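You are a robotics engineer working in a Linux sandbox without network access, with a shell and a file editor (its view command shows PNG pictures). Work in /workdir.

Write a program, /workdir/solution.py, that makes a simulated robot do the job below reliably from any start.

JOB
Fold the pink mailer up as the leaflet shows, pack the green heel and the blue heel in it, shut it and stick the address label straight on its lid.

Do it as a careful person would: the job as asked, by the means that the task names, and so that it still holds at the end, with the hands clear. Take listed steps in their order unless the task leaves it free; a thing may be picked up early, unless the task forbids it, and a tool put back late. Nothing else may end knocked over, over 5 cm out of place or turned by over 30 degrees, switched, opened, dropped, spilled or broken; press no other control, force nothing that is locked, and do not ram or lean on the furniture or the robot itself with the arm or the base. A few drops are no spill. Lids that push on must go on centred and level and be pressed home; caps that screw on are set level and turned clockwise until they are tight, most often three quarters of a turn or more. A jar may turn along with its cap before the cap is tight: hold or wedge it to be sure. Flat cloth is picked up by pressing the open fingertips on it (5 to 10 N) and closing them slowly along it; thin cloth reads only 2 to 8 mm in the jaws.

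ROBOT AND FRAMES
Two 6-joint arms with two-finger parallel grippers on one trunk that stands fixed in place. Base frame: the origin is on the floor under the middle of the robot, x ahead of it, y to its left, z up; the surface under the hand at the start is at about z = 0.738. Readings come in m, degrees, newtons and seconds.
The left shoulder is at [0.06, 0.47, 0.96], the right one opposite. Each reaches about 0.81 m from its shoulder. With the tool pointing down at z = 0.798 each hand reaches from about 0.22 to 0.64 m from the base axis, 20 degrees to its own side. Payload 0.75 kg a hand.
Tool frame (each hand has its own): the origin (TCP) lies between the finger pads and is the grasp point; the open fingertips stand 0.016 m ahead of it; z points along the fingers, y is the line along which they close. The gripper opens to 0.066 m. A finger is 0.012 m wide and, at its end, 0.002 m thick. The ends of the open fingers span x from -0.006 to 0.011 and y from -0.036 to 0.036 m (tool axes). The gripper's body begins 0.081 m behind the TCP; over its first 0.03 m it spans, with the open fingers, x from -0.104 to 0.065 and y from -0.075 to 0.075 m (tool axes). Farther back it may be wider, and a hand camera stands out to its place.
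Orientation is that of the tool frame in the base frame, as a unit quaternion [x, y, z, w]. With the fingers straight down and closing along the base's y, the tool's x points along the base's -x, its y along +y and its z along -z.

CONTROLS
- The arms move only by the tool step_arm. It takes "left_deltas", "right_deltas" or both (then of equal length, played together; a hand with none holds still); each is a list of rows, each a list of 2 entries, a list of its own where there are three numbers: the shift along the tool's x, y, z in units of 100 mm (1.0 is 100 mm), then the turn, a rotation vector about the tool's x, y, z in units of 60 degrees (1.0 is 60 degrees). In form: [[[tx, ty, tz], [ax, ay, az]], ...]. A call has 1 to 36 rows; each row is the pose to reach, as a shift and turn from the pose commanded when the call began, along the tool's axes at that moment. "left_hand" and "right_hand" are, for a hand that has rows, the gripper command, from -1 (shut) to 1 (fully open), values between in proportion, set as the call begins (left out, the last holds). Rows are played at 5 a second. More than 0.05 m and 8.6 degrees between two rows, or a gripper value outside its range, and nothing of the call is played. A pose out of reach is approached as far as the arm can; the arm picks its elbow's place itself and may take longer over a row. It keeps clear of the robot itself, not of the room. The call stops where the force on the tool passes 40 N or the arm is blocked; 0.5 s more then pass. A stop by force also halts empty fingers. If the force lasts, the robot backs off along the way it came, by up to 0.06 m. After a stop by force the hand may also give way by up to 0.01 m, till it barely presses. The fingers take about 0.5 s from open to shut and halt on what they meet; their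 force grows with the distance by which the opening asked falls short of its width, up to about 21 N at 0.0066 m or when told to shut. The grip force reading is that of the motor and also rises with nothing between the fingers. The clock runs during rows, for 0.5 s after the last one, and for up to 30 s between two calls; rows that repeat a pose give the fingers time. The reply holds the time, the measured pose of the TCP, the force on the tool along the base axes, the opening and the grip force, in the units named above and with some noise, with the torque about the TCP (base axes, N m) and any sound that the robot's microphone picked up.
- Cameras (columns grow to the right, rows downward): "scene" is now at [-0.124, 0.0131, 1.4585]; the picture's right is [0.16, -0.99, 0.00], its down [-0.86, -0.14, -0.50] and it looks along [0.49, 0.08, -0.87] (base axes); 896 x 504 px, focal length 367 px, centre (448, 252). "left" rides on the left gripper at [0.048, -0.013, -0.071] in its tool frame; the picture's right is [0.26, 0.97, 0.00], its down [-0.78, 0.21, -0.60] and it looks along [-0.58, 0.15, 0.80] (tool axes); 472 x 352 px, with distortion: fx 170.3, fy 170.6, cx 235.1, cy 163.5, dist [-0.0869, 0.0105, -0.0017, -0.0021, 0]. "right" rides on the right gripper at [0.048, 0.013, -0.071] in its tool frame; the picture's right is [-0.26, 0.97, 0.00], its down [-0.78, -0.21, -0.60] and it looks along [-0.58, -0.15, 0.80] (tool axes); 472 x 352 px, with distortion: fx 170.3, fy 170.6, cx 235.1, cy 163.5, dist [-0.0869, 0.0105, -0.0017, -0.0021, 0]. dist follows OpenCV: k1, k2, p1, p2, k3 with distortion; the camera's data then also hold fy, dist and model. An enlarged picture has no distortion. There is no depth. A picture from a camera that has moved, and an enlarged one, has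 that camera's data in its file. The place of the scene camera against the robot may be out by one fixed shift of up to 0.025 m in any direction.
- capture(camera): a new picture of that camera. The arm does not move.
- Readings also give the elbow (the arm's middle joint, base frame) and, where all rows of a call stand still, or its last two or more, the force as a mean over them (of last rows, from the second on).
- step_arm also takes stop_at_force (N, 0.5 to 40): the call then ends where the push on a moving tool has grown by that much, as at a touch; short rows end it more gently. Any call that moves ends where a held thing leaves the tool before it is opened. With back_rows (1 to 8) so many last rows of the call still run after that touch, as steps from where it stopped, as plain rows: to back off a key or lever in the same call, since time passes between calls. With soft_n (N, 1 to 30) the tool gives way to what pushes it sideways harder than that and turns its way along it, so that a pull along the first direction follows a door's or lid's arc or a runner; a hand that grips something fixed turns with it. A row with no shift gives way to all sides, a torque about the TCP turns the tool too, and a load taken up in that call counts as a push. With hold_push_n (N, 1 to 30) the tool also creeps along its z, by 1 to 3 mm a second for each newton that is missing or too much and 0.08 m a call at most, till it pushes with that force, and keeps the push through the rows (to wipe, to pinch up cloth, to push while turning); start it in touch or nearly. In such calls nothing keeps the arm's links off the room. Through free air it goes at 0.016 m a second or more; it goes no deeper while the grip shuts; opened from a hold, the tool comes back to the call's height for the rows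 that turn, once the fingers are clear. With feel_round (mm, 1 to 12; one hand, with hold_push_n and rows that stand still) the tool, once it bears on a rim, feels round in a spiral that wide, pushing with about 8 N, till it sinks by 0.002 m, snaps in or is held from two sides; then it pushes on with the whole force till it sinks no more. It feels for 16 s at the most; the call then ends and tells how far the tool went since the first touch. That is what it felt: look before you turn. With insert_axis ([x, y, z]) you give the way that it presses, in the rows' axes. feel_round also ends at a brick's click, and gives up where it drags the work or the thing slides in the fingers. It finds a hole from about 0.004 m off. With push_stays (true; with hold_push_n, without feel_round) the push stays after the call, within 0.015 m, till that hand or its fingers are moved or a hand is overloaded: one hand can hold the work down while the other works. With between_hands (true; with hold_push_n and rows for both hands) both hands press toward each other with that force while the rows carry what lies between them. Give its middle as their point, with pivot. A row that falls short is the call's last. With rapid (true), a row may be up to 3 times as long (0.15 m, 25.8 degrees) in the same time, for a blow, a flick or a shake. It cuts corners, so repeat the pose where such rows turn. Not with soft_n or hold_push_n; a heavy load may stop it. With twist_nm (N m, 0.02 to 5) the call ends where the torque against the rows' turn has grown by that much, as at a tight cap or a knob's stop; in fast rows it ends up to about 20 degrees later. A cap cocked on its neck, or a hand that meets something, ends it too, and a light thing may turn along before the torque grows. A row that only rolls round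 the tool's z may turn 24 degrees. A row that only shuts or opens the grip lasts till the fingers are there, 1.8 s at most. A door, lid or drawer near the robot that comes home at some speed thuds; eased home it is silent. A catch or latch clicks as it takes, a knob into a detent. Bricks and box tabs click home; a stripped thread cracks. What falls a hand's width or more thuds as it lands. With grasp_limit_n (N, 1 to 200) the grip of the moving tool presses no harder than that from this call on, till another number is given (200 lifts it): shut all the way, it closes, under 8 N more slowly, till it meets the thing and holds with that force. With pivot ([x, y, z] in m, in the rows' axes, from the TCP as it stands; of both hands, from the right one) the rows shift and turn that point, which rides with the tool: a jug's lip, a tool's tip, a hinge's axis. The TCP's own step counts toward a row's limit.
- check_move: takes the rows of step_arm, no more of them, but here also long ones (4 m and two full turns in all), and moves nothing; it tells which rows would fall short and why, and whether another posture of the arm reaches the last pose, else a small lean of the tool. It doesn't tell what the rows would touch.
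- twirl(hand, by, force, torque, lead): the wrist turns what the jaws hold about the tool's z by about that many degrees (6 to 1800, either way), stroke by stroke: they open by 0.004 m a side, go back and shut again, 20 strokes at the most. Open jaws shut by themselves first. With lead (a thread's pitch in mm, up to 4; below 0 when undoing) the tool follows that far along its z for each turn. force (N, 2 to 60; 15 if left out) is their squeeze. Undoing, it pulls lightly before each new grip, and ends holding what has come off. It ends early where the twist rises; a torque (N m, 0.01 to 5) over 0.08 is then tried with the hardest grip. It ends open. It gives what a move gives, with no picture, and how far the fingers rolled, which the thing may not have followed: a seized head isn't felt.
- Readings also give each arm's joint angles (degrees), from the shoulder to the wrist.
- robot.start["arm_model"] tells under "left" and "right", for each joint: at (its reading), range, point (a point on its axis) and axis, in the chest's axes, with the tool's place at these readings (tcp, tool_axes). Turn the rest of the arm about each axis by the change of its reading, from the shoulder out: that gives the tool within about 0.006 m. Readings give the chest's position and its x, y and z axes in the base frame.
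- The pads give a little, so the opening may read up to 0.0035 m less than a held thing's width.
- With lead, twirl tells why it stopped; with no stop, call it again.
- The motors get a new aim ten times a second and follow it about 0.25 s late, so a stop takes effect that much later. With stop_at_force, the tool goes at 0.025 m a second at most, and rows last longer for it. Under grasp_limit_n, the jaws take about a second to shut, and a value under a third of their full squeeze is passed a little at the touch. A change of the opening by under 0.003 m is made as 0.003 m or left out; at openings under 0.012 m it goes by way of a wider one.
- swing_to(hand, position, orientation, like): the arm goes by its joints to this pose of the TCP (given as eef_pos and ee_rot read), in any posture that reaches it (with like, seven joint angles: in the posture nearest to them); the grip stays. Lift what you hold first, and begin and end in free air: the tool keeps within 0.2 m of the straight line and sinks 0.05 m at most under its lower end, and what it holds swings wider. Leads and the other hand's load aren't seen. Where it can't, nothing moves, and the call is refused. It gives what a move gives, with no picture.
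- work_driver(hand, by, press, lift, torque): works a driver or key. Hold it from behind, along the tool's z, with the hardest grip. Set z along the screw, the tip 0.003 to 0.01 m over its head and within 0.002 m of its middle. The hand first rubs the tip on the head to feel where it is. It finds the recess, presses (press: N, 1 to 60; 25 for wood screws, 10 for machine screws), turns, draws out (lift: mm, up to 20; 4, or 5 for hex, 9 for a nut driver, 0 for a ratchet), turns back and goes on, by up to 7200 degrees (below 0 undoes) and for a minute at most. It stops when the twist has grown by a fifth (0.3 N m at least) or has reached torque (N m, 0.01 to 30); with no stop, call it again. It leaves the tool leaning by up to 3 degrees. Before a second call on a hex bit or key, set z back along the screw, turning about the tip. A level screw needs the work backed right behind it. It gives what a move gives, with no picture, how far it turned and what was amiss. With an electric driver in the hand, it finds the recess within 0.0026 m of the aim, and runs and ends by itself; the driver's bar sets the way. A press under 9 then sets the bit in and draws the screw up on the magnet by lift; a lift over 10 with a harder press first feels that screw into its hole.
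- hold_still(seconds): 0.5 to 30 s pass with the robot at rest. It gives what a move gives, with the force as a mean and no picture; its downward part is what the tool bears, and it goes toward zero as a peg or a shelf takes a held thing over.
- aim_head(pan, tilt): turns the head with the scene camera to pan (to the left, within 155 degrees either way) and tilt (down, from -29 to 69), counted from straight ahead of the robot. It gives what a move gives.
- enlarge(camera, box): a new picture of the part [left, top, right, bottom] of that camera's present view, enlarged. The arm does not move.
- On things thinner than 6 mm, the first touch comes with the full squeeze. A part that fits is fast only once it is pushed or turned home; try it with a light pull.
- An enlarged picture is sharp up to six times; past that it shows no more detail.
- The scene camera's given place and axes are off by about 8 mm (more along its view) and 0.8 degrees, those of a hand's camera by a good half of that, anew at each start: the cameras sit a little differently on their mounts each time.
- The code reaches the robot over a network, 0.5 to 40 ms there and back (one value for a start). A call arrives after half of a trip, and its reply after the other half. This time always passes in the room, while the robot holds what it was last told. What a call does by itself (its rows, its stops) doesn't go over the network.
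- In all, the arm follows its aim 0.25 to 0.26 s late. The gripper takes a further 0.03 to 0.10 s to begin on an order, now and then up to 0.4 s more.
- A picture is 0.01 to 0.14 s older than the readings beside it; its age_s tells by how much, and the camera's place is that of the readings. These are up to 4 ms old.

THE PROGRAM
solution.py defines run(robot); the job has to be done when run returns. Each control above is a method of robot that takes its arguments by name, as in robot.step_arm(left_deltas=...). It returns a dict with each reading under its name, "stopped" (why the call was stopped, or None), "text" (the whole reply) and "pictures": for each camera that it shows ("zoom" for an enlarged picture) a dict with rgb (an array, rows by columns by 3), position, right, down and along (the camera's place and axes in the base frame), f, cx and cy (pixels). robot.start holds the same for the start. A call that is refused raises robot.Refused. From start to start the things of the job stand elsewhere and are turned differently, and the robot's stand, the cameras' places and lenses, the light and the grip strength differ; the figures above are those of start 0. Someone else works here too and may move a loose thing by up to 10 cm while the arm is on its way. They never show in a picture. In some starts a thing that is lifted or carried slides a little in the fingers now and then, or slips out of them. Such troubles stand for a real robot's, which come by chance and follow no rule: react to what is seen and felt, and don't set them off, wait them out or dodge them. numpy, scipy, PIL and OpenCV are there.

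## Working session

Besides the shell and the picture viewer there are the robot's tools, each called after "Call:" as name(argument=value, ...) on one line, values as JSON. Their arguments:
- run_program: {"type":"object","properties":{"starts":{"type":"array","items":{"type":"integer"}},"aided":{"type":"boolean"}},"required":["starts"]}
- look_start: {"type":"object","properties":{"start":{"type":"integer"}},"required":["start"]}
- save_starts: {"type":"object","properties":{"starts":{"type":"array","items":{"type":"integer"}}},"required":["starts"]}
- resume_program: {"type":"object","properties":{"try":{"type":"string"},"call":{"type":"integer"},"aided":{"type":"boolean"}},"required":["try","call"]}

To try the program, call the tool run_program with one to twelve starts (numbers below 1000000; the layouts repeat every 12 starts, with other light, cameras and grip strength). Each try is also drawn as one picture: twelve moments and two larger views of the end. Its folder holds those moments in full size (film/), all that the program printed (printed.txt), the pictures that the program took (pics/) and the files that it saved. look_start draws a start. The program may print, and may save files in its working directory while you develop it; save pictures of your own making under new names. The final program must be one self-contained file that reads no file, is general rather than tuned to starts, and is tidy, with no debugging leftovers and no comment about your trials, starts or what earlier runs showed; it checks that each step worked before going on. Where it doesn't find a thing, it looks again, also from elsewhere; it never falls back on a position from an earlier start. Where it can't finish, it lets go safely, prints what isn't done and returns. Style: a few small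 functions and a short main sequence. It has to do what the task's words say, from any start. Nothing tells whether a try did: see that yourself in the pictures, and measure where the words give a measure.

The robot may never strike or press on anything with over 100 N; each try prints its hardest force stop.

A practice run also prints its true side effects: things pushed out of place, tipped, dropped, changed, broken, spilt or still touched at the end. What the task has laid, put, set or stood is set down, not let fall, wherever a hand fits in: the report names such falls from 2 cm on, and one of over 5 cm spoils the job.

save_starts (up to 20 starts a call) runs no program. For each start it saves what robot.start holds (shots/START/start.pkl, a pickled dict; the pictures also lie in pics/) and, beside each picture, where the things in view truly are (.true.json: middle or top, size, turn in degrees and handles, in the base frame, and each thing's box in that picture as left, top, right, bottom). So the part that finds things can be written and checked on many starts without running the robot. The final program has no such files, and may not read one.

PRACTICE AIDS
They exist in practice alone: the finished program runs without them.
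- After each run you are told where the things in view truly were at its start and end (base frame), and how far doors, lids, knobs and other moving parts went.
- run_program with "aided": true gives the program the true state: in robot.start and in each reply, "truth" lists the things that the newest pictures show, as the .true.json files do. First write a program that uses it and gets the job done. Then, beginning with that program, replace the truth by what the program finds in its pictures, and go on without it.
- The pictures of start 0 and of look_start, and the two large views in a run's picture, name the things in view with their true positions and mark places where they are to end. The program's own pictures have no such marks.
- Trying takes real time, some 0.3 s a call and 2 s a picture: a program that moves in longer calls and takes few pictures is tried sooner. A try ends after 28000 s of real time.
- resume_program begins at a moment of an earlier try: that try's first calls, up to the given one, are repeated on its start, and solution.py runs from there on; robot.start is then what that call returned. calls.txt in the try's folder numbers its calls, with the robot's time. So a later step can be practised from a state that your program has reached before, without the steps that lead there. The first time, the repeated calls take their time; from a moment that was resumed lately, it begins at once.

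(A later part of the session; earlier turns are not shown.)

```bash
cd /workdir/dev; cat p2_rig.py p5_moves.py
```

```text
# How far each joint rests off its command: fixed sag, sag per load, friction, friction per load.
SERVO = rad([[0, 0.2, 0, 0, 0, 0], [0, 0.14, 0.12, 0.2, 0.2, 0],
             [0.17, 0.7, 0.4, 0.2, 0.25, 0.2], [0, 0.047, 0.04, 0, 0, 0]])
GIVE = rad([0.3, 0.14, 0.13, 1.15, 0.45, 0])


class Arm:
    """One arm: how far its readings are off, and how it trails its command."""
    adrift = False

    def __init__(self, name):
        self.name, self.side = name, SIDE[name]
        self.error = np.zeros(18)
        self.servo = SERVO.copy()
        self.offset, self.push = np.zeros(3), np.zeros(3)
        self.command = self.goal = self.aim = self.q = self.width = None
        self.way = np.zeros(6)

    def base(self, error):
        return pose(shoulder(self.side)) @ small(error[6:12]) @ pose(-shoulder(self.side))

    def tool(self, q, error):
        return self.base(error) @ fk(self.side, q + error[:6])

    def tip(self, q=None):
        """The true pose of the point midway between the fingertips."""
        return self.tool(self.q if q is None else q, self.error) @ TIP

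    def posture(self, tip):
        """Joint angles for a tip pose, with the wrist the way round that leaves the most room."""
        T = inv(self.base(self.error)) @ tip @ inv(TIP)
        both = [ik(self.side, T, vec(0, 0, 0, 0, k * 9, 0)) - self.error[:6] for k in (1, -1)]
        return min(both, key=lambda q: abs(q[3]) + 0.3 * abs(q[5]) + 9 * (slack(np.r_[q[:2], 1, q[3:]]) < 12))

    def follow(self, tip, near):
        """Joints close to near that put the tip in place; its direction gives way at a limit or a straight wrist."""
        q, base = near.copy(), self.base(self.error)
        target = inv(base) @ tip
        for _ in range(12):
            T, points, dirs = links(self.side, q + self.error[:6])
            T = T @ TIP
            over = np.clip(q, LIMITS[:, 0] + 0.07, LIMITS[:, 1] - 0.07) - q
            J = np.vstack([np.cross(dirs, T[:3, 3] - points).T * 200, dirs.T, np.eye(6) * 0.08, np.diag(over != 0) * 3])
            e = np.r_[(target[:3, 3] - T[:3, 3]) * 200, rotvec(target[:3, :3] @ T[:3, :3].T),
                      (near - q) * 0.08, over * 3]
            step = np.linalg.lstsq(J, e, rcond=None)[0]
            q += step * min(1, 0.3 / (abs(step).max() + 1e-9))
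            if abs(step).max() < 2e-4:
                break
        return q

    def order(self, q, way):
        """The pose to command so that the joints come to q, moving in the directions way."""
        return fk(self.side, q - (self.servo * self.loads(q, way)).sum(0) + GIVE * (self.push @ jacobian(self.side, q)))

    def loads(self, q, way):
        torque = weight(self.side, q)
        return np.array([np.ones(6), torque, -way, -way * abs(torque)])

    def rows(self, commands):
        moves = [inv(self.command) @ T for T in commands]
        self.command = commands[-1]
        return [[(D[:3, 3] * 10).tolist(), (rotvec(D[:3, :3]) * 3 / np.pi).tolist()] for D in moves]


class Rig:
    """The robot, moved by true fingertip poses."""

    def __init__(self, robot):
        self.robot = robot
        self.left, self.right = Arm('left'), Arm('right')
        self.arms = (self.left, self.right)
        self.sizes = {name: picture['rgb'].shape[1::-1] for name, picture in robot.start.get('pictures', {}).items()}
        self.clicks, self.angles, self.squeezed = 0, {}, set()
        self.eye = self.backdrop = self.box = None
        self.note(robot.start)

    def note(self, reply):
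        """Takes the readings from a reply."""
        self.reply = reply
        self.clicks += reply['text'].count('click')
        for arm in self.arms:
            if arm.name + '_eef_pos' in reply:
                read = np.delete(rad(reply[arm.name + '_joint angles']), 2)
                M = Rotation.from_quat(reply[arm.name + '_ee_rot']).as_matrix()
                arm.q = ik(arm.side, pose(reply[arm.name + '_eef_pos'], M), read)
                arm.width, arm.squeeze = reply[arm.name + '_width'], reply[arm.name + '_grip_force']
                arm.force = vec(*reply[arm.name + '_ft_force'])
        return reply

    def swing(self, arm, q):
        """A free move by the joints, which also fixes the commanded pose anew."""
        arm.command, arm.aim, arm.goal = arm.order(q, np.zeros(6)), q, arm.tip(q)
        arm.offset, arm.adrift = np.zeros(3), False
        self.note(self.robot.swing_to(
            hand=arm.name, position=arm.command[:3, 3].tolist(), like=np.insert(deg(q), 2, 0).tolist(),
            orientation=Rotation.from_matrix(arm.command[:3, :3]).as_quat().tolist()))

    def send(self, plans, grips=None, force=200):
        """Plays joint paths, {arm: (joints, ways)}, of equal length."""
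        orders = {arm: [arm.command] for arm in plans}
        for row in zip(*([arm.order(*step) for step in zip(*plan)] for arm, plan in plans.items())):
            n = max(steps(done[-1], T, 0.045, 8) for done, T in zip(orders.values(), row))
            for done, T in zip(orders.values(), row):
                done += [blend(done[-1], T, (i + 1) / n) for i in range(n)]
        for i in range(1, len(done), 36):
            call = {arm.name + '_deltas': arm.rows(done[i:i + 36]) for arm, done in orders.items()}
            call.update({arm.name + '_hand': float(np.clip(w / 0.033 - 1, -1, 1)) for arm, w in (grips or {}).items()})
            reply = self.note(self.robot.step_arm(**call, **({'grasp_limit_n': force} if grips else {})))
            self.trace(plans, reply)
            if reply['stopped'] or 'out of reach' in reply['text']:
                for arm in self.arms:
                    arm.command, arm.adrift = fk(arm.side, arm.q), True
                if 'left the tool' in reply['text'] and all(norm(self.miss(arm)) < 0.03 for arm in plans):
                    return self.send({arm: ([arm.aim] * 2, [arm.way] * 2) for arm in self.arms})
                self.halt()
                raise Failed(reply['stopped'] or 'a pose was out of reach')

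    def halt(self):
        """Gives up the moves that were under way."""
        for arm in self.arms:
            arm.command, arm.aim, arm.goal, arm.adrift = fk(arm.side, arm.q), arm.q, arm.tip(), True
            arm.push, arm.offset = np.zeros(3), np.zeros(3)

    def trace(self, plans, reply):
        pass

    def play(self, paths, grips=None, rest=1, spare=12):
        """Runs the tips along paths, {arm: poses}; a hand may be turned off its pose by spare degrees."""
        routes = {}
        for arm, path in paths.items():
            routes[arm] = [arm.aim]
            for T in path:
                q = arm.follow(pose(arm.offset) @ T, routes[arm][-1])
                if slack(q) < -2 or norm(rotvec(arm.tip(q)[:3, :3].T @ T[:3, :3])) > rad(spare):
                    raise Failed(f'the {arm.name} hand cannot reach {T[:3, 3].round(3)} {deg(q).round()}')
                routes[arm].append(q)
            arm.goal = path[-1]
        self.run({arm: route[1:] for arm, route in routes.items()}, grips, rest)

    def run(self, routes, grips=None, rest=1):
        """Runs the arms through joint angles, {arm: list}, and rests for some rows."""
        count, plans = max(map(len, routes.values())) + rest, {}
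        for arm, route in routes.items():
            joints, ways = route + route[-1:] * (count - len(route)), []
            for q in joints:
                arm.way, arm.aim = np.clip(arm.way + (q - arm.aim) / rad(0.05), -1, 1), q
                ways.append(arm.way)
            plans[arm] = (joints, ways)
        self.send(plans, grips)

    def travel(self, arm, T, grip=None):
        """A free move, even in the joints."""
        arm.offset = np.zeros(3)
        if arm.adrift:
            self.swing(arm, arm.aim)
        q = arm.follow(T, arm.posture(T))
        n = int(max(steps(arm.goal, T, 0.028), deg(abs(q - arm.aim).max()) / 6) * 1.2) + 1
        arm.goal = T
        self.run({arm: list(np.linspace(arm.aim, q, n + 1)[1:])}, None if grip is None else {arm: grip})

    def go(self, arm, *poses, step=0.03, grip=None, rest=1, spare=12):
        """Moves the tip in straight lines through the poses."""
        path = [arm.goal]
        for T in poses:
            path += line(path[-1], T, step)
        self.play({arm: path[1:]}, None if grip is None else {arm: grip}, rest, spare)

    def grip(self, arm, width, rows=4, force=200):
        self.send({arm: ([arm.aim] * rows, [arm.way] * rows)}, {arm: width}, force)

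    def other(self, arm):
        return self.left if arm is self.right else self.right

    def fingertip(self, arm, finger=0):
        """Where a finger's tip (+-1), or the point between the two, is in the mailer's frame."""
        return apply(inv(self.box) @ arm.tip(), vec(0, finger * arm.width / 2, 0)) * 1000

    def miss(self, arm):
        return arm.tip()[:3, 3] - arm.goal[:3, 3]

    def settle(self, arm, within=0.0008):
        """Takes out what friction has left of the way, in free air."""
        for _ in range(4):
            if norm(self.miss(arm)) < within:
                break
            arm.offset = arm.offset - 0.8 * self.miss(arm)
            self.play({arm: [arm.goal]})

    def picture(self, camera, box):
        self.reply = self.robot.enlarge(camera=camera, box=[int(b) for b in box])
        return View(self.reply['pictures']['zoom'])

    def scene(self, points):
        """An enlarged scene picture that takes in these points."""
        pixels = np.clip(self.eye.project(points), 0, self.sizes['scene'])
        view = self.picture('scene', (*pixels.min(0), *pixels.max(0)))
        view.camera = self.eye.camera
        return view

    def from_hand(self, arm):
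        """An undistorted picture from a hand's camera, with that camera's true pose."""
        view = self.picture(arm.name, (0, 0, *self.sizes[arm.name]))
        view.mount = inv(fk(arm.side, arm.q)) @ view.camera
        view.camera = arm.tool(arm.q, arm.error) @ small(arm.error[12:]) @ view.mount
        return view


# ---------------------------------------------------------------- moves on the mailer

OPEN = 66


def sd(a):
    return np.sin(rad(a))


def cd(a):
    return np.cos(rad(a))


def up(T, mm):
    return pose((0, 0, mm / 1000)) @ T


def hand(frame, p, lean, close, finger=0, width=OPEN):
    """A tip pose in mm of the frame. The hand leans by (x, y) degrees; finger = +-1 puts that finger's tip at p."""
    M = turn(np.cross(Z, rad(vec(*lean[:2], 0)))) @ axes(-Z, close)
    return frame @ pose((vec(*p) - finger * width / 2 * M[:, 1]) / 1000, M)


def rest_pose(arm):
    return hand(np.eye(4), (300, -400 * arm.side, 1000), (0, 0), arm.side * X)


def aside(rig, arm, T):
    """T moved up and out to where the hand can turn clear of the mailer."""
    (x, y, z), (x0, y0, z0) = T[:3, 3], rig.box[:3, 3]
    return pose((np.clip(x, 0.27, max(x0 + 0.06, 0.3)), y0 - arm.side * max(arm.side * (y0 - y), 0.2),
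                 np.clip(z, z0 + 0.15, 1)), T[:3, :3])


def come(rig, arm, T, width=None):
    """Turns the hand, beside the mailer, the way that T has it."""
    rig.go(arm, aside(rig, arm, arm.goal), rest=0, spare=90)
    rig.travel(arm, aside(rig, arm, T), None if width is None else width / 1000)


def leave(rig, arm):
    """Eases off, lets go, draws the fingers back and takes the hand aside."""
    free = up(arm.goal, 10 * (arm.goal[2, 2] < -0.7))
    arm.push, arm.offset = np.zeros(3), np.zeros(3)
    if norm(aside(rig, arm, arm.goal) - arm.goal) > 0.02:
        if arm.squeeze > 3 and arm.width > 0.0005:
            rig.run({arm: [arm.aim]})
            rig.grip(arm, arm.width + 0.016)
        back = free @ pose((0, 0, -0.04))
        high = up(back, max(0, 110 - 1000 * (back - rig.box)[2, 3]))
        rig.go(arm, arm.goal, free, blend(free, back, 0.25), back, high, aside(rig, arm, high), spare=90)


def bear(rig, arm, force):
    """Adjusts the downward push of a hand that stands on the card."""
    for _ in range(4):
        if abs(arm.force[2] - force) > 3:
            arm.push[2] -= 0.7 * (force - arm.force[2])
            rig.play({arm: [arm.goal]}, rest=2)


def land(rig, arm, T):
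    """Sets a fingertip lightly on the table."""
    rig.go(arm, up(T, 6))
    rig.settle(arm)
    for force in (3, 5, 7, 9):
        arm.push = -force * Z
        rig.go(arm, T, step=0.002, rest=2)
        if rig.miss(arm)[2] < 0.0013 or arm.force[2] > 13:
            break
    rig.mark(f'landed{force}', arm)
    arm.offset[2] -= (force - 3 - 0.5 * max(arm.force[2] - 11, 0)) * GIVE @ jacobian(arm.side, arm.q)[2] ** 2
    arm.push = -3 * Z


def press(rig, arm, T, force, width=OPEN, high=100):
    """Sets the fingertips down at T and presses with this force."""
    come(rig, arm, T, width)
    rig.go(arm, up(T, high), up(T, 6))
    rig.settle(arm)
    arm.push = vec(0, 0, -0.6 * force)
    rig.go(arm, T, step=0.002, rest=2)
    bear(rig, arm, force)


def hold(rig, arm, x, y, lean, force, width=OPEN):
    """Holds the card down with both fingertips."""
    press(rig, arm, hand(rig.box, (x, y, 3.5 + 4.8 * sd(lean)), (arm.side * lean, 0), arm.side * Y), force, width)


def lift_off(rig, arm, mm=100):
    arm.push = np.zeros(3)
    rig.go(arm, arm.goal, up(arm.goal, 10), up(arm.goal, mm))


def drag(rig, target, spot):
    """Drags the mailer under the left fingertips, a short way at a time, till the spot is where the target has it."""
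    arm, T, force = rig.left, hand(rig.box, spot, (0, 0), rig.box[1, :3]), 15
    way = (target - rig.box)[:3] @ vec(*spot, 1000) / 1000
    press(rig, arm, T, force, high=70)
    arm.push[:2] = 0.45 * force * unit(way[:2])
    for leg in line(T, pose(way) @ T):
        rig.go(arm, leg, step=0.008, rest=0)
        rig.mark('leg', arm)
        bear(rig, arm, force)
    rig.box = pose(way) @ rig.box


def swivel(rig, angle):
    """Turns the flat blank by pushing on a side edge of its tuck flap."""
    arm, side, pivot = rig.left, np.sign(angle), pose((0, -0.06, 0))

    def at(share, gap=0):
        box = rig.box @ pivot @ pose(M=rz(share * angle)) @ inv(pivot)
        spot = apply(box, vec(side * (78 + gap), 238, 0) / 1000)
        return hand(pose(spot), (0, 0, 0), (-8, 14) if side > 0 else (0, -3), -X)
    come(rig, arm, at(0, 7), 0)
    rig.go(arm, up(at(0, 7), 60), rest=0)
    land(rig, arm, at(0, 7))
    arm.push = vec(0, 3 * side, 0.7 * max(arm.force[2] - 11, 0) - 4)
    for share in np.linspace(0, 1, int(abs(angle) / rad(10)) + 2)[1:]:
        rig.go(arm, at(share), step=0.008)
        rig.mark('swivel', arm)
    rig.box = rig.box @ pivot @ pose(M=rz(angle)) @ inv(pivot)


def place_blank(rig, target):
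    """Takes the flat blank one move nearer to the target."""
    angle = yaw_of(inv(rig.box) @ target)
    roomy = pose((0, -0.1 * min(angle, 0), 0)) @ target
    if abs(angle) > rad(3) and norm((roomy - rig.box) @ vec(0, 0.07, 0, 1)) < 0.025:
        swivel(rig, angle)
    else:
        drag(rig, roomy, (0, 70, 3.5))


def prise(rig, arm, hinge, out, length, close, angle, force):
    """Lifts a flat flap by the friction of one fingertip that the gripper presses against its edge."""
< truncated lines 349-414 >
...tages):
    rig.go(rig.left, *[tuck_pose(rig, *stage) for stage in stages], step=0.012)
    rig.mark('carry', rig.left)


def press_crease(rig, arm, T, wall, angle):
    """Presses the front (-1) or back (1) wall down to this angle, from which it springs back to upright."""
    force, short = 14, 9
    while short > 0 and force < 70:
        force += np.clip(min(1 + short, 35 - norm(arm.force)), 1, 5)
        arm.push = rig.box[:3, :3] @ vec(0, -0.3 * wall, -0.8) * force
        rig.go(arm, T, step=0.003)
        _, y, z = rig.fingertip(arm, 1)
        short = angle - deg(np.arctan2(z - 1.5, wall * y - 54))
    rig.mark(f'pressed{force:.0f} {angle - short:.1f}', arm)
    arm.push = np.zeros(3)


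def behind_lid(rig, a, length=None):
    """Where the shut fingers stand to push the lid and the back wall over to angle a."""
    p = behind(vec(0, 54, 0), Y, length or np.interp(a, (95, 125), (166, 100)), a) + np.interp(a, (90, 120), (6, 0)) * Y
    return hand(rig.box, p, (0, np.interp(a, (80, 110), (0, 20))), -Y)


def flatten_back(rig):
    """Pushes the back wall over, far beyond upright."""
    arm, at = rig.left, partial(behind_lid, rig)
    first = int(min(rig.angles[BACK] - 9, 70))
    round_the_wing = [pose(rig.box[:3, :3] @ vec(*p) / 1000) @ at(first) for p in ((-180, 30, 70), (-30, 30, 25))]
    come(rig, arm, round_the_wing[0], 0)
    rig.go(arm, *round_the_wing)
    rig.go(arm, *map(at, (*range(first, 111, 10), 125)), at(130, 60), step=0.015)
    press_crease(rig, arm, at(154, 60), 1, 151)
    rig.go(arm, at(130, 60), *map(at, range(125, 69, -10)), pose(-0.19 * rig.box[:3, 0]) @ up(at(66), 20))


def right_back(rig, arm):
    """Stands the back wall upright by a push on the lid's wing."""
    def at(a, x=104):
        return hand(rig.box, (arm.side * x, 64 + 135 * cd(a), 135 * sd(a)), (arm.side * 32, 0), X)
    come(rig, arm, at(56, 165), 0)
    rig.go(arm, at(56, 165))
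    rig.go(arm, *map(at, (56, 70, 94, 70)), at(70, 165), step=0.015, spare=22)


def flatten_front(rig):
    """Slips a finger under the front wall and pushes it over, far beyond upright."""
    arm, hinge = rig.left, vec(45, -54, 0)

    def at(a, y=0, z=0):
        p = behind(hinge, -Y, np.interp(a, (90, 110), (60, 63)), a) + (0, y, z)
        return hand(rig.box, p, (-12, np.interp(a + y, (0, 30), (0, -11))), -Y, 1)
    come(rig, arm, at(10, -11, 90), OPEN)
    rig.go(arm, at(10, -11, 90), at(10, -11, 30))
    rig.settle(arm, 0.0015)
    rig.go(arm, at(10, -11, 2), *map(at, range(15, 131, 10)), step=0.008)
    rig.mark('front up', arm)
    press_crease(rig, arm, at(151), -1, 151)
    rig.go(arm, *map(at, range(130, 69, -20)), at(70, 0, 40))


# Along a back ear's swing: its angle, the hand's lean outward and backward, its twist, the fingertip's height and gap.
BACK_EAR_WAY = np.transpose([(-30, 33, 0, 8, 29, 3), (-10, 35, 1, 10, 20, 3), (10, 36, 3, 9, 17, 4),
                             (30, 38, 3, 8, 16, 5), (60, 38, -8, -6, 19, 7), (90, 38, -16, -10, 23, 7),
                             (120, 36, -24, -12, 28, 7), (150, 33, -28, -12, 32, 6), (175, 33, -29, -12, 33, 4)])


def back_ear_pose(frame, side, e):
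    out, back, twist, z, gap = (np.interp(e, BACK_EAR_WAY[0], row) for row in BACK_EAR_WAY[1:])
    p = (side * (85 + 38 * cd(max(e, -10)) + gap * sd(e)), 54 - 38 * sd(e) + gap * cd(e), z)
    return hand(frame, p, (side * out, back), rz(rad(side * twist)) @ -Y, -1, 56)


def fold_back_ear(rig, arm):
    """Swings an ear right round, so that it springs back to square."""
    def at(e):
        return back_ear_pose(rig.box, arm.side, e)
    first = pose(rig.box[:3, 1] * (0.049 * sd(max(16, -rig.angles['back ear', arm.side])) - 0.008)) @ at(-30)
    outside = pose(rig.box[:3, 0] * arm.side * 0.025) @ up(first, 45)
    come(rig, arm, outside, 56)
    rig.go(arm, outside, first)
    for angles in ((-10, 5, 20, 35), (50, 65, 80, 95), (110, 125, 140), (155, 175)):
        rig.go(arm, *map(at, angles), step=0.006)
        rig.mark(f'ear{angles[-1]}', arm)
    rig.go(arm, *map(at, range(160, 69, -15)), pose(rig.box[:3, 0] * arm.side * 0.06) @ up(at(70), 90))


def fold_front_ear(rig, arm):
    """Pushes an ear round with the front finger, then squeezes it against the front wall with the rear one."""
    def at(x, y, z, finger=0, width=0, lean=28, twist=-10):
        return hand(rig.box, (arm.side * x, y, z), (arm.side * lean, -3), rz(rad(arm.side * twist)) @ -Y, finger, width)
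    come(rig, arm, at(145, -92, 85, 1, 44), 44)
    rig.go(arm, at(145, -92, 85, 1, 44), at(122, -88, 16, 1, 44))
    rig.go(arm, *[at(*p, 1, 44) for p in ((124, -54, 17), (117, -32, 17), (104, -22, 20), (91, -32, 24))], step=0.006)
    rig.mark('ear a', arm)
    rig.grip(arm, 0, 2)
    rig.go(arm, at(93, -32, 27, twist=12), step=0.008)
    for width in (16, 32, 46):
        rig.go(arm, at(91, -24, 27, -1, width, twist=12), grip=width / 1000)
        rig.mark('opened', arm)
    rig.go(arm, at(91, -22, 28, -1, 46, 22, 10), at(55, -22, 33, -1, 46, 16, 0), step=0.008)
    rig.mark('ear b', arm)
    rig.go(arm, at(52, -52, 33, lean=16, twist=0), grip=0, step=0.004, rest=3)
    rig.mark('ear c', arm)
    if arm.width < 0.0045:
        raise Failed(f'the {arm.name} front ear has slipped away')
    rig.squeezed.add(arm)


def let_go(rig, arm):
    rig.go(arm, pose(rig.box[:3, 1] * 0.01) @ arm.goal, grip=0.06)
    rig.go(arm, up(arm.goal, 60), step=0.015)


def carry_tray(rig, arm, *places):
    """Moves the pinched tray through places."""
    arm.push = np.zeros(3)
    rig.go(arm, *[B @ inv(rig.box) @ arm.goal for B in places], step=0.012)
    rig.box = places[-1]


def set_down(rig, arm, place):
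    carry_tray(rig, arm, up(place, 8))
    arm.push = -14 * Z
    rig.go(arm, up(arm.goal, -8), step=0.003, rest=2)
    rig.box = place


def start_side(rig, arm, place):
    """Lifts the tray, slips a finger under its side flap and bends that up."""
    out, hinge, holder = arm.side * X, vec(arm.side * 88.3, -15, 0), rig.other(arm)

    def at(p):
        return hand(place, p, 20 * out, rz(rad(-15 * arm.side)) @ X, arm.side)
    carry_tray(rig, holder, up(rig.box, 15), up(place, 35) @ pose(M=ry(rad(-6 * arm.side))))
    rig.mark('lifted', holder)
    rig.travel(arm, at(hinge + 140 * out + 130 * Z), grip=OPEN / 1000)
    rig.go(arm, at(hinge + 140 * out + 25 * Z), at(hinge + 118 * out + 25 * Z), step=0.015)
    rig.mark('under', arm)
    set_down(rig, holder, place)
    rig.mark('down', *rig.arms)
    rig.go(arm, *[at(behind(hinge, out, 126, a)) for a in range(20, 101, 10)], step=0.012)
    rig.mark('side up', *rig.arms)
    rig.go(arm, *[at(behind(hinge, out, 126, a) + z * Z) for a, z in ((70, 0), (50, 0), (50, 50))])


def fold_side(rig, arm):
    """Stands a side wall up, rolls its inner wall over the ears, and rocks it down till its tabs click."""
    out, hinge = arm.side * X, vec(arm.side * 88.3, -15, 0)

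    def raising(a, z=0):
        return hand(rig.box, behind(hinge, out, 126, a) + z * Z, 26 * out, rz(rad(-25 * arm.side * cd(a))) @ X)

    def rolling(x, z, lean, width=48):
        return hand(rig.box, (arm.side * x, -15, z), lean * out, X, -arm.side, width)
    come(rig, arm, raising(22, 90), 0)
    rig.go(arm, raising(22, 90), raising(22, 28), *[raising(a, -5) for a in range(50, 91, 10)], step=0.012)
    rig.mark('side up', arm)
    rig.go(arm, rolling(94, 104, 24), rolling(91, 87, 24), grip=0.048, step=0.012)
    arm.push = -4 * Z
    for way in ([(77, 85, 26), (67, 77, 26)], [(62, 65, 24), (62, 53, 20)],
                [(59, 41, 16), (56, 28, 12)], [(60, 13, -5)]):
        rig.go(arm, *[rolling(*p) for p in way], step=0.006)
        rig.mark('roll', arm)
    arm.push = np.zeros(3)
    rig.go(arm, rolling(80, 15, -5, 10), grip=0, rest=4)
    rig.mark('squeezed', arm)
    x = arm.side * rig.fingertip(arm)[0] - 5
    clicks = rig.clicks
    arm.push = -8 * Z
    for _ in range(5):
        rig.go(arm, rolling(x, 14, -11, 10), grip=0, rest=3)
        rig.mark('rocked', arm)
        if rig.clicks > clicks:
            break
        rig.grip(arm, 0, force=5)
        rig.go(arm, rolling(x, 14, 5, 10))
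        rig.grip(arm, 0)
    arm.push = np.zeros(3)
    rig.go(arm, rolling(x, 14, 0, 10))


def seat_side(rig, arm):
    """Presses a side wall's top down flat."""
    x = rig.fingertip(arm)[0]

    def at(inward, y, z, twist):
        return hand(rig.box, (x - arm.side * inward, y, z), (0, 0), rz(rad(-arm.side * twist)) @ X)
    rig.go(arm, at(0, -15, 74, 0), grip=0.03, step=0.015)
    for inward in (3, 5, 7):
        rig.go(arm, at(inward, -30, 71, 40), grip=0, rest=2)
        rig.settle(arm)
        arm.push = -24 * Z
        rig.go(arm, at(inward, -30, 64, 40), step=0.003, rest=3)
        rig.mark('seat', arm)
        on_inner_edge = arm.side * (x - rig.fingertip(arm)[0]) > 1.5
        lift_off(rig, arm, 14)
        if on_inner_edge:
            break


def on_panel(rig, name, angles):
    """The frame in which a panel keeps the coordinates it has in the flat blank."""
    T = folded(angles)[name]
    return rig.box @ pose(T[:3, 3] / 1000, T[:3, :3])


def wing_pose(rig, side, lid, wing, back=0, lean=15):
    """The pinch on a lid's wing at these angles of the lid and the wing, drawn back by so many millimetres."""
    frame = on_panel(rig, ('wing', side), {BACK: 88, LID: lid, ('wing', side): wing})
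    ahead = np.interp(lid, (10, 54), (20, 13))
    M = ry(rad(0.02 * side * wing)) @ axes(vec(-side * sd(ahead), -cd(ahead), sd(lean) * sd(wing)), side * Z)
    return frame @ pose((vec(side * 109, 183, 1.5) - back * M[:, 2] * (1, 1, 0)) / 1000, M)


def tuck_wings(rig):
    """Bends both wings in and carries the lid down by them till they are well inside the box."""
    def both(*stages, grip=None, rest=1):
        rig.play({arm: [wing_pose(rig, arm.side, *stage) for stage in stages] for arm in rig.arms},
                 grip and dict.fromkeys(rig.arms, grip), rest)

    def lean(inward, down):
        for arm in rig.arms:
            arm.push = -inward * arm.side * rig.box[:3, 0] - down * Z
    lid = max(rig.angles.get(LID, 0), 0)
    inside = lid > 33
    wing = 88 if inside else np.clip(rig.angles.get(('wing', 1), 0), 0, 52)
    for arm in rig.arms:
        come(rig, arm, wing_pose(rig, arm.side, lid, wing, 50), 40)
        rig.go(arm, wing_pose(rig, arm.side, lid, wing, 50))
    both(*[(lid, wing, back) for back in (35, 20, 10, 0)])
    both((lid, wing), grip=1e-9, rest=3)
    rig.mark('wings', *rig.arms)
    if min(arm.width for arm in rig.arms) < 0.0005:
        raise Failed('the fingers missed a wing')
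    if not inside:
        lean(0, 0.3 * lid)
        both(*np.linspace((lid, wing), (0, 50), 11)[1:], rest=0)
        lean(4, 0.3 * lid)
        both(*[(0, a) for a in range(53, 99, 5)])
        rig.mark('bent', *rig.arms)
    if (rig.miss(rig.right) - rig.miss(rig.left)) @ rig.box[:3, 0] > 0.014:
        raise Failed('the wings do not bend in')
    lean(4, 5)
    both(*[(a, 98) for a in (*range(3, 19, 3), *range(22, 55, 4)) if a > lid * inside])
    rig.mark('lid', *rig.arms)
    hand_over_lid(rig)


def hand_over_lid(rig):
    """The right hand takes the lid over from above and creases it, so that it stays half shut."""
    left, right = rig.arms

    def release(arm, lean):
        arm.push = np.zeros(3)
        rig.play({arm: [wing_pose(rig, arm.side, 50, 88, back, lean) for back in (0, 0, 0, 10, 25, 40, 55)]},
                 {arm: 0.022})
        rig.mark('out', *rig.arms)
        rig.go(arm, pose(arm.side * 0.03 * rig.box[:3, 0]) @ up(arm.goal, 30), step=0.015)
        rig.mark('left', *rig.arms)

    def on_lid(lid, z=0):
        length = 126 if rig.angles[TUCK] < 40 else 97
        return hand(rig.box, (10, 54 - length * sd(lid), 62 + length * cd(lid) + z), (25, 0), Y)
    left.push = -4 * Z
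    right.push = np.zeros(3)
    rig.play({left: [wing_pose(rig, -1, 50, 88, 0, lean) for lean in (10, 5, 0)], right: [wing_pose(rig, 1, 50, 88)]})
    rig.mark('straight', *rig.arms)
    release(right, 15)
    come(rig, right, on_lid(49, 55), 0)
    rig.go(right, on_lid(49, 55), on_lid(49, 25))
    rig.go(right, on_lid(49, -7), step=0.008)
    rig.shot('on lid', *rig.arms)
    release(left, 0)
    right.push = -6 * Z
    rig.go(right, on_lid(62, -30), step=0.006)
    rig.mark('pressed', right)
    right.push = np.zeros(3)
    rig.go(right, on_lid(49, 10), step=0.012)
    rig.go(right, on_lid(49, 60))
    rig.go(right, aside(rig, right, right.goal))


def bend_tuck(rig, lid, tuck):
    """Pushes the tuck flap's edge toward the lid's hinge with the side of the shut fingers."""
    arm = rig.right

    def at(lid, tuck, gap=0):
        p = apply(folded({BACK: 90, LID: lid, TUCK: tuck})[TUCK], vec(6, 274, 0))
        T = hand(rig.box, p, (25, np.interp(tuck, (30, 110), (12, -10))), Y)
        return T @ pose(vec(0, -8.5 - 0.9 * gap, 15 - 0.4 * gap) / 1000)
    come(rig, arm, at(lid, tuck, 35), 0)
    rig.go(arm, at(lid, tuck, 35), at(lid, tuck, 10))
    arm.push = rig.box[:3, :3] @ vec(0, 4, -2)
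    rig.go(arm, at(lid, tuck), at(lid, tuck + 20), at(48, 60), at(48, 80), at(47, 100), at(45, 124), step=0.007)
    rig.mark('tuck', *rig.arms)
    arm.push = np.zeros(3)
    rig.go(arm, at(47, 100), at(47, 70), at(47, 60, 25), step=0.01)
    rig.go(arm, up(arm.goal, 50))


def tuck_in(rig):
    """Rolls the tuck flap under with the front finger while the rear one brings the lid down."""
    arm = rig.right

    def at(y, z, lean):
        return hand(rig.box, (6, y + rig.fingertip(rig.left)[1] - 58.3, z), (25, lean), Y, -1, 50)
    rig.go(arm, at(-62, 165, 0), grip=0.05)
    arm.push = rig.box[:3, :3] @ vec(0, 3, -2)
    rig.go(arm, at(-63, 126, -4), at(-54, 106, -8), at(-35, 99, -12), step=0.008)
    rig.mark('rolled', *rig.arms)
    rig.go(arm, at(-35, 99, -12))
    rig.settle(arm, 0.003)
    rig.mark('settled', *rig.arms)
    arm.push[2] = -5
    rig.go(arm, at(-37, 82, -12), at(-46, 70, -12), step=0.005)
    rig.mark('close', *rig.arms)
    arm.push[:2] = 0
    rig.go(arm, at(-58, 67, -5), step=0.004)
    rig.mark('deep', *rig.arms)
    arm.push, arm.offset = np.zeros(3), np.zeros(3)
    rig.go(arm, at(-62, 80, -5), at(-62, 100, -5), at(-58, 135, 0), step=0.012)


def shut_lid(rig):
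    """The left hand backs the box while the right one tucks the flap in and presses the lid home."""
    left, right = rig.arms
    sight_lid(rig)
    stop = [hand(rig.box, (0, y, z), (-35, 24), -Y) for y, z in ((79, 125), (79, 45), (59, 45))]
    come(rig, left, stop[0], 0)
    rig.go(left, *stop)
    bend_tuck(rig, rig.angles[LID], rig.angles[TUCK])
    tuck_in(rig)
    rig.mark('free', right)
    rig.go(right, hand(rig.box, (6, -30, 125), (25, 0), Y), grip=0)
    rig.go(right, up(right.goal, -45), step=0.008)
    right.push = -16 * Z
    rig.go(right, up(right.goal, -15), step=0.004, rest=3)
    rig.mark('shut', right)
    lift_off(rig, right)
    rig.go(left, *stop[::-1], aside(rig, left, stop[0]))
```

```bash
cd /workdir; ls runs/130_start105; sed -n 95,135p runs/130_start105/calls.txt | cut -c1-260; grep -h -B1 -A1 "landed" runs/1[1-3]*/log.txt | grep -A1 -E "landed.*w0\.0" | cut -c1-130 | head -90
```

```text
backdrop.png
calls.txt
film
film.png
log.pkl
log.txt
pics
printed.txt
s001_st0.pkl
s001_st0.png
s002_st0.pkl
s002_st0.png
s003_st0.pkl
s003_st0.png
s004_st0.pkl
s004_st0.png
s005_st0.pkl
s005_st0.png
s006_st1.pkl
s006_st1.png
s007_st2.pkl
s007_st2.png
s008_st2.pkl
s008_st2.png
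s009_st2.pkl
s009_st2.png
s010_st2_left.pkl
s010_st2_left.png
s011_st2.pkl
s011_st2.png
s012_st2.pkl
s012_st2.png
s013_st3.pkl
s013_st3.png
s014_st3.pkl
s014_st3.png
s015_st3.pkl
s015_st3.png
s016_st3.pkl
s016_st3.png
s017_st3.pkl
s017_st3.png
s018_st3.pkl
s018_st3.png
s019_st4.pkl
s019_st4.png
s020_st5.pkl
s020_st5.png
s021_st5.pkl
s021_st5.png
s022_st6.pkl
s022_st6.png
s023_st7.pkl
s023_st7.png
s024_st8.pkl
s024_st8.png
s025_st9.pkl
s025_st9.png
s026_st10.pkl
s026_st10.png
s027_st11.pkl
s027_st11.png
s028_st12.pkl
s028_st12.png
s029_st13.pkl
s029_st13.png
s030_st13.pkl
s030_st13.png
s031_st14.pkl
s031_st14.png
s032_st14.pkl
s032_st14.png
s033_st15.pkl
s033_st15.png
s034_st15.pkl
s034_st15.png
s035_st15_left.pkl
s035_st15_left.png
s036_st15.pkl
s036_st15.png
s037_st15.pkl
s037_st15.png
s038_st16.pkl
s038_st16.png
s039_st16.pkl
s039_st16.png
s040_st16_left.pkl
s040_st16_left.png
s041_st16.pkl
s041_st16.png
s042_st16.pkl
s042_st16.png
s043_st17.pkl
s043_st17.png
s044_st17.pkl
s044_st17.png
s045_st18.pkl
s045_st18.png
s046_st18.pkl
s046_st18.png
s047_st19.pkl
s047_st19.png
s048_st20.pkl
s048_st20.png
s049_st20.pkl
s049_st20.png
s050_st20.pkl
s050_st20.png
s051_st20.pkl
s051_st20.png
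s052_st20.pkl
s052_st20.png
s053_st20.pkl
s053_st20.png
s054_st20.pkl
s054_st20.png
solution.py
state_1.pkl
state_10.pkl
state_11.pkl
state_12.pkl
state_13.pkl
state_14.pkl
state_15.pkl
state_16.pkl
state_17.pkl
state_18.pkl
state_19.pkl
state_2.pkl
state_20.pkl
state_21.pkl
state_3.pkl
state_4.pkl
state_5.pkl
state_6.pkl
state_7.pkl
state_8.pkl
state_9.pkl
states.txt
95 159.2 s step_arm
96 160.3 s step_arm
97 161.3 s step_arm
98 162.2 s step_arm
99 163.1 s step_arm
100 164.1 s step_arm
101 165.8 s step_arm
102 166.9 s step_arm
103 168.1 s step_arm
104 169.2 s step_arm
105 170.5 s step_arm
106 173.5 s step_arm
107 173.5 s enlarge
108 174.5 s step_arm
109 175.2 s swing_to
110 176.4 s step_arm
111 177.7 s step_arm
112 178.8 s step_arm
113 179.8 s step_arm
114 180.7 s step_arm
115 181.6 s step_arm
116 182.6 s step_arm
117 184.3 s step_arm
118 185.4 s step_arm
119 186.6 s step_arm
120 187.7 s step_arm
121 188.9 s step_arm
122 191.7 s step_arm
123 191.7 s enlarge
124 192.6 s step_arm
125 193.4 s swing_to
126 194.5 s step_arm
127 196.1 s step_arm
128 197.2 s step_arm
129 198.1 s step_arm
130 199.1 s step_arm
131 200.8 s step_arm
132 203.1 s step_arm
133 205.3 s step_arm
134 207.4 s step_arm
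135 209.5 s step_arm
  landed9 | l (-80,241,2) m(5,3,2) F(-1,0,3) w0.0 g23.5 | 
  swivel | l (-29,245,2) m(6,-1,2) F(-6,-4,2) w0.0 g23.4 | 
--
  landed3 | l (-85,238,1) m(0,0,1) F(-4,-5,4) w0.0 g25.1 | 
  swivel | l (-43,242,1) m(6,-2,1) F(-5,-4,2) w0.0 g24.8 | 
--
  landed9 | l (87,241,2) m(2,3,2) F(0,1,5) w0.0 g23.3 | 
  swivel | l (47,245,2) m(6,0,2) F(8,6,2) w0.0 g23.5 | 
--
  landed3 | l (-83,240,1) m(2,2,1) F(-2,-3,2) w0.0 g25.2 | 
  swivel | l (-44,242,1) m(5,-3,1) F(-5,-5,3) w0.0 g25.3 | 
--
  landed3 | l (-84,239,1) m(1,1,1) F(-4,-2,5) w0.0 g16.3 | 
  swivel | l (-33,244,1) m(2,-2,1) F(-7,-3,4) w0.0 g16.0 | 
--
  landed3 | l (-87,237,1) m(-2,-1,1) F(-1,-2,8) w0.0 g25.6 | 
  swivel | l (-45,242,1) m(3,-3,1) F(-7,-4,3) w0.0 g26.1 | 
--
  landed5 | l (-84,241,1) m(1,3,1) F(-1,-1,2) w0.0 g18.6 | 
  swivel | l (-48,243,1) m(5,0,1) F(-7,-6,5) w0.0 g18.2 | 
--
  landed9 | l (-83,239,1) m(2,1,1) F(-3,0,10) w0.0 g21.3 | 
  swivel | l (-28,246,2) m(1,-1,2) F(-13,-4,14) w0.0 g21.4 | 
--
  landed9 | l (89,242,2) m(4,4,2) F(1,4,9) w0.0 g25.9 | 
  swivel | l (64,244,2) m(7,2,2) F(9,5,4) w0.0 g25.9 | 
--
  landed9 | l (85,240,4) m(0,2,4) F(0,-1,7) w0.0 g23.8 | 
  swivel | l (37,246,4) m(11,-1,4) F(8,7,4) w0.0 g23.8 | 
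--
  landed3 | l (-86,238,1) m(-1,0,1) F(-1,-1,7) w0.0 g22.6 |  | off -0.2 -0.6 -0.1
   ~ box moved 10.9 -1.5 -7.9 call 97 l(-35,245,1)
--
  landed3 | l (-85,238,1) m(0,0,1) F(-1,-2,7) w0.0 g25.8 |  | off 0.8 -1.4 -0.0
   ~ box moved 6.7 -1.4 -5.0 call 76 l(-49,245,1)
--
  landed3 | l (-86,237,2) m(-1,-1,2) F(-1,-1,17) w0.0 g25.7 |  | off -1.0 -0.6 0.1
   ! stopped in row 5 (left hand): the force on the tool passed its limit at 42 N (the readings are from after the stop); the comm
--
  landed5 | l (-86,236,2) m(-1,-2,2) F(-2,-1,21) w0.0 g0.0 |  | off -1.0 -0.1 -0.0
   ~ box moved 12.3 -2.0 -7.7 call 111 l(-35,244,2)
--
  landed3 | l (-86,236,1) m(-1,-2,1) F(-4,-1,8) w0.0 g17.3 |  | off 0.2 -0.8 -0.1
   ~ box moved 9.8 -1.6 -6.9 call 100 l(-38,243,1)
--
  landed3 | l (-87,238,1) m(-2,0,1) F(-2,-1,8) w0.0 g24.6 |  | off -0.8 -0.6 0.1
   ~ box moved 11.1 -2.1 -8.1 call 121 l(-34,246,1)
--
  landed9 | l (-84,240,2) m(1,2,2) F(-4,-4,10) w0.0 g21.5 |  | off -0.5 -0.7 0.0
   ~ box moved 7.4 -0.8 -5.6 call 109 l(-48,247,2)
--
  landed3 | l (-86,238,1) m(-1,0,1) F(-3,-3,5) w0.0 g25.6 |  | off 0.9 -1.0 0.1
   ~ box moved 6.0 -2.4 -4.3 call 77 l(-54,242,1)
--
  landed9 | l (-81,240,2) m(4,2,2) F(-3,-1,15) w0.0 g26.1 |  | off -0.2 0.0 0.1
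   ! stopped in row 4 (left hand): the force on the tool passed its limit at 61 N (the readings are from after the stop); the comm
--
  landed9 | l (-88,238,2) m(-3,0,2) F(-2,-1,12) w0.0 g0.2 |  | off -0.7 -0.4 0.0
   ! stopped in row 4 (left hand): the force on the tool passed its limit at 44 N (the readings are from after the stop); the comm
--
  landed3 | l (-86,238,2) m(-1,0,2) F(-3,-3,15) w0.0 g0.0 |  | off -0.3 -0.4 0.2
   ~ box moved 12.9 -2.5 -8.7 call 132 l(-29,247,2)
--
  landed9 | l (85,238,2) m(0,0,2) F(-3,-5,10) w0.0 g24.6 |  | off 0.2 -1.2 -0.4
   ~ box moved -6.1 -1.9 5.3 call 80 l(51,244,2)
--
  landed9 | l (-83,239,2) m(2,1,2) F(-5,-5,10) w0.0 g25.7 |  | off -0.6 -0.7 -0.2
   ~ box moved 8.8 -1.3 -7.4 call 106 l(-38,247,2)
--
  landed5 | l (-81,239,1) m(4,1,1) F(-2,-1,2) w0.0 g16.6 |  | off -0.2 -0.7 -0.2
   ~ box moved 8.1 -2.4 -6.5 call 113 l(-44,242,1)
--
  landed9 | l (86,241,3) m(1,3,3) F(-1,0,6) w0.0 g18.5 |  | off 1.1 -0.5 0.2
   ~ box moved -7.3 -1.9 6.0 call 125 l(46,246,3)
```

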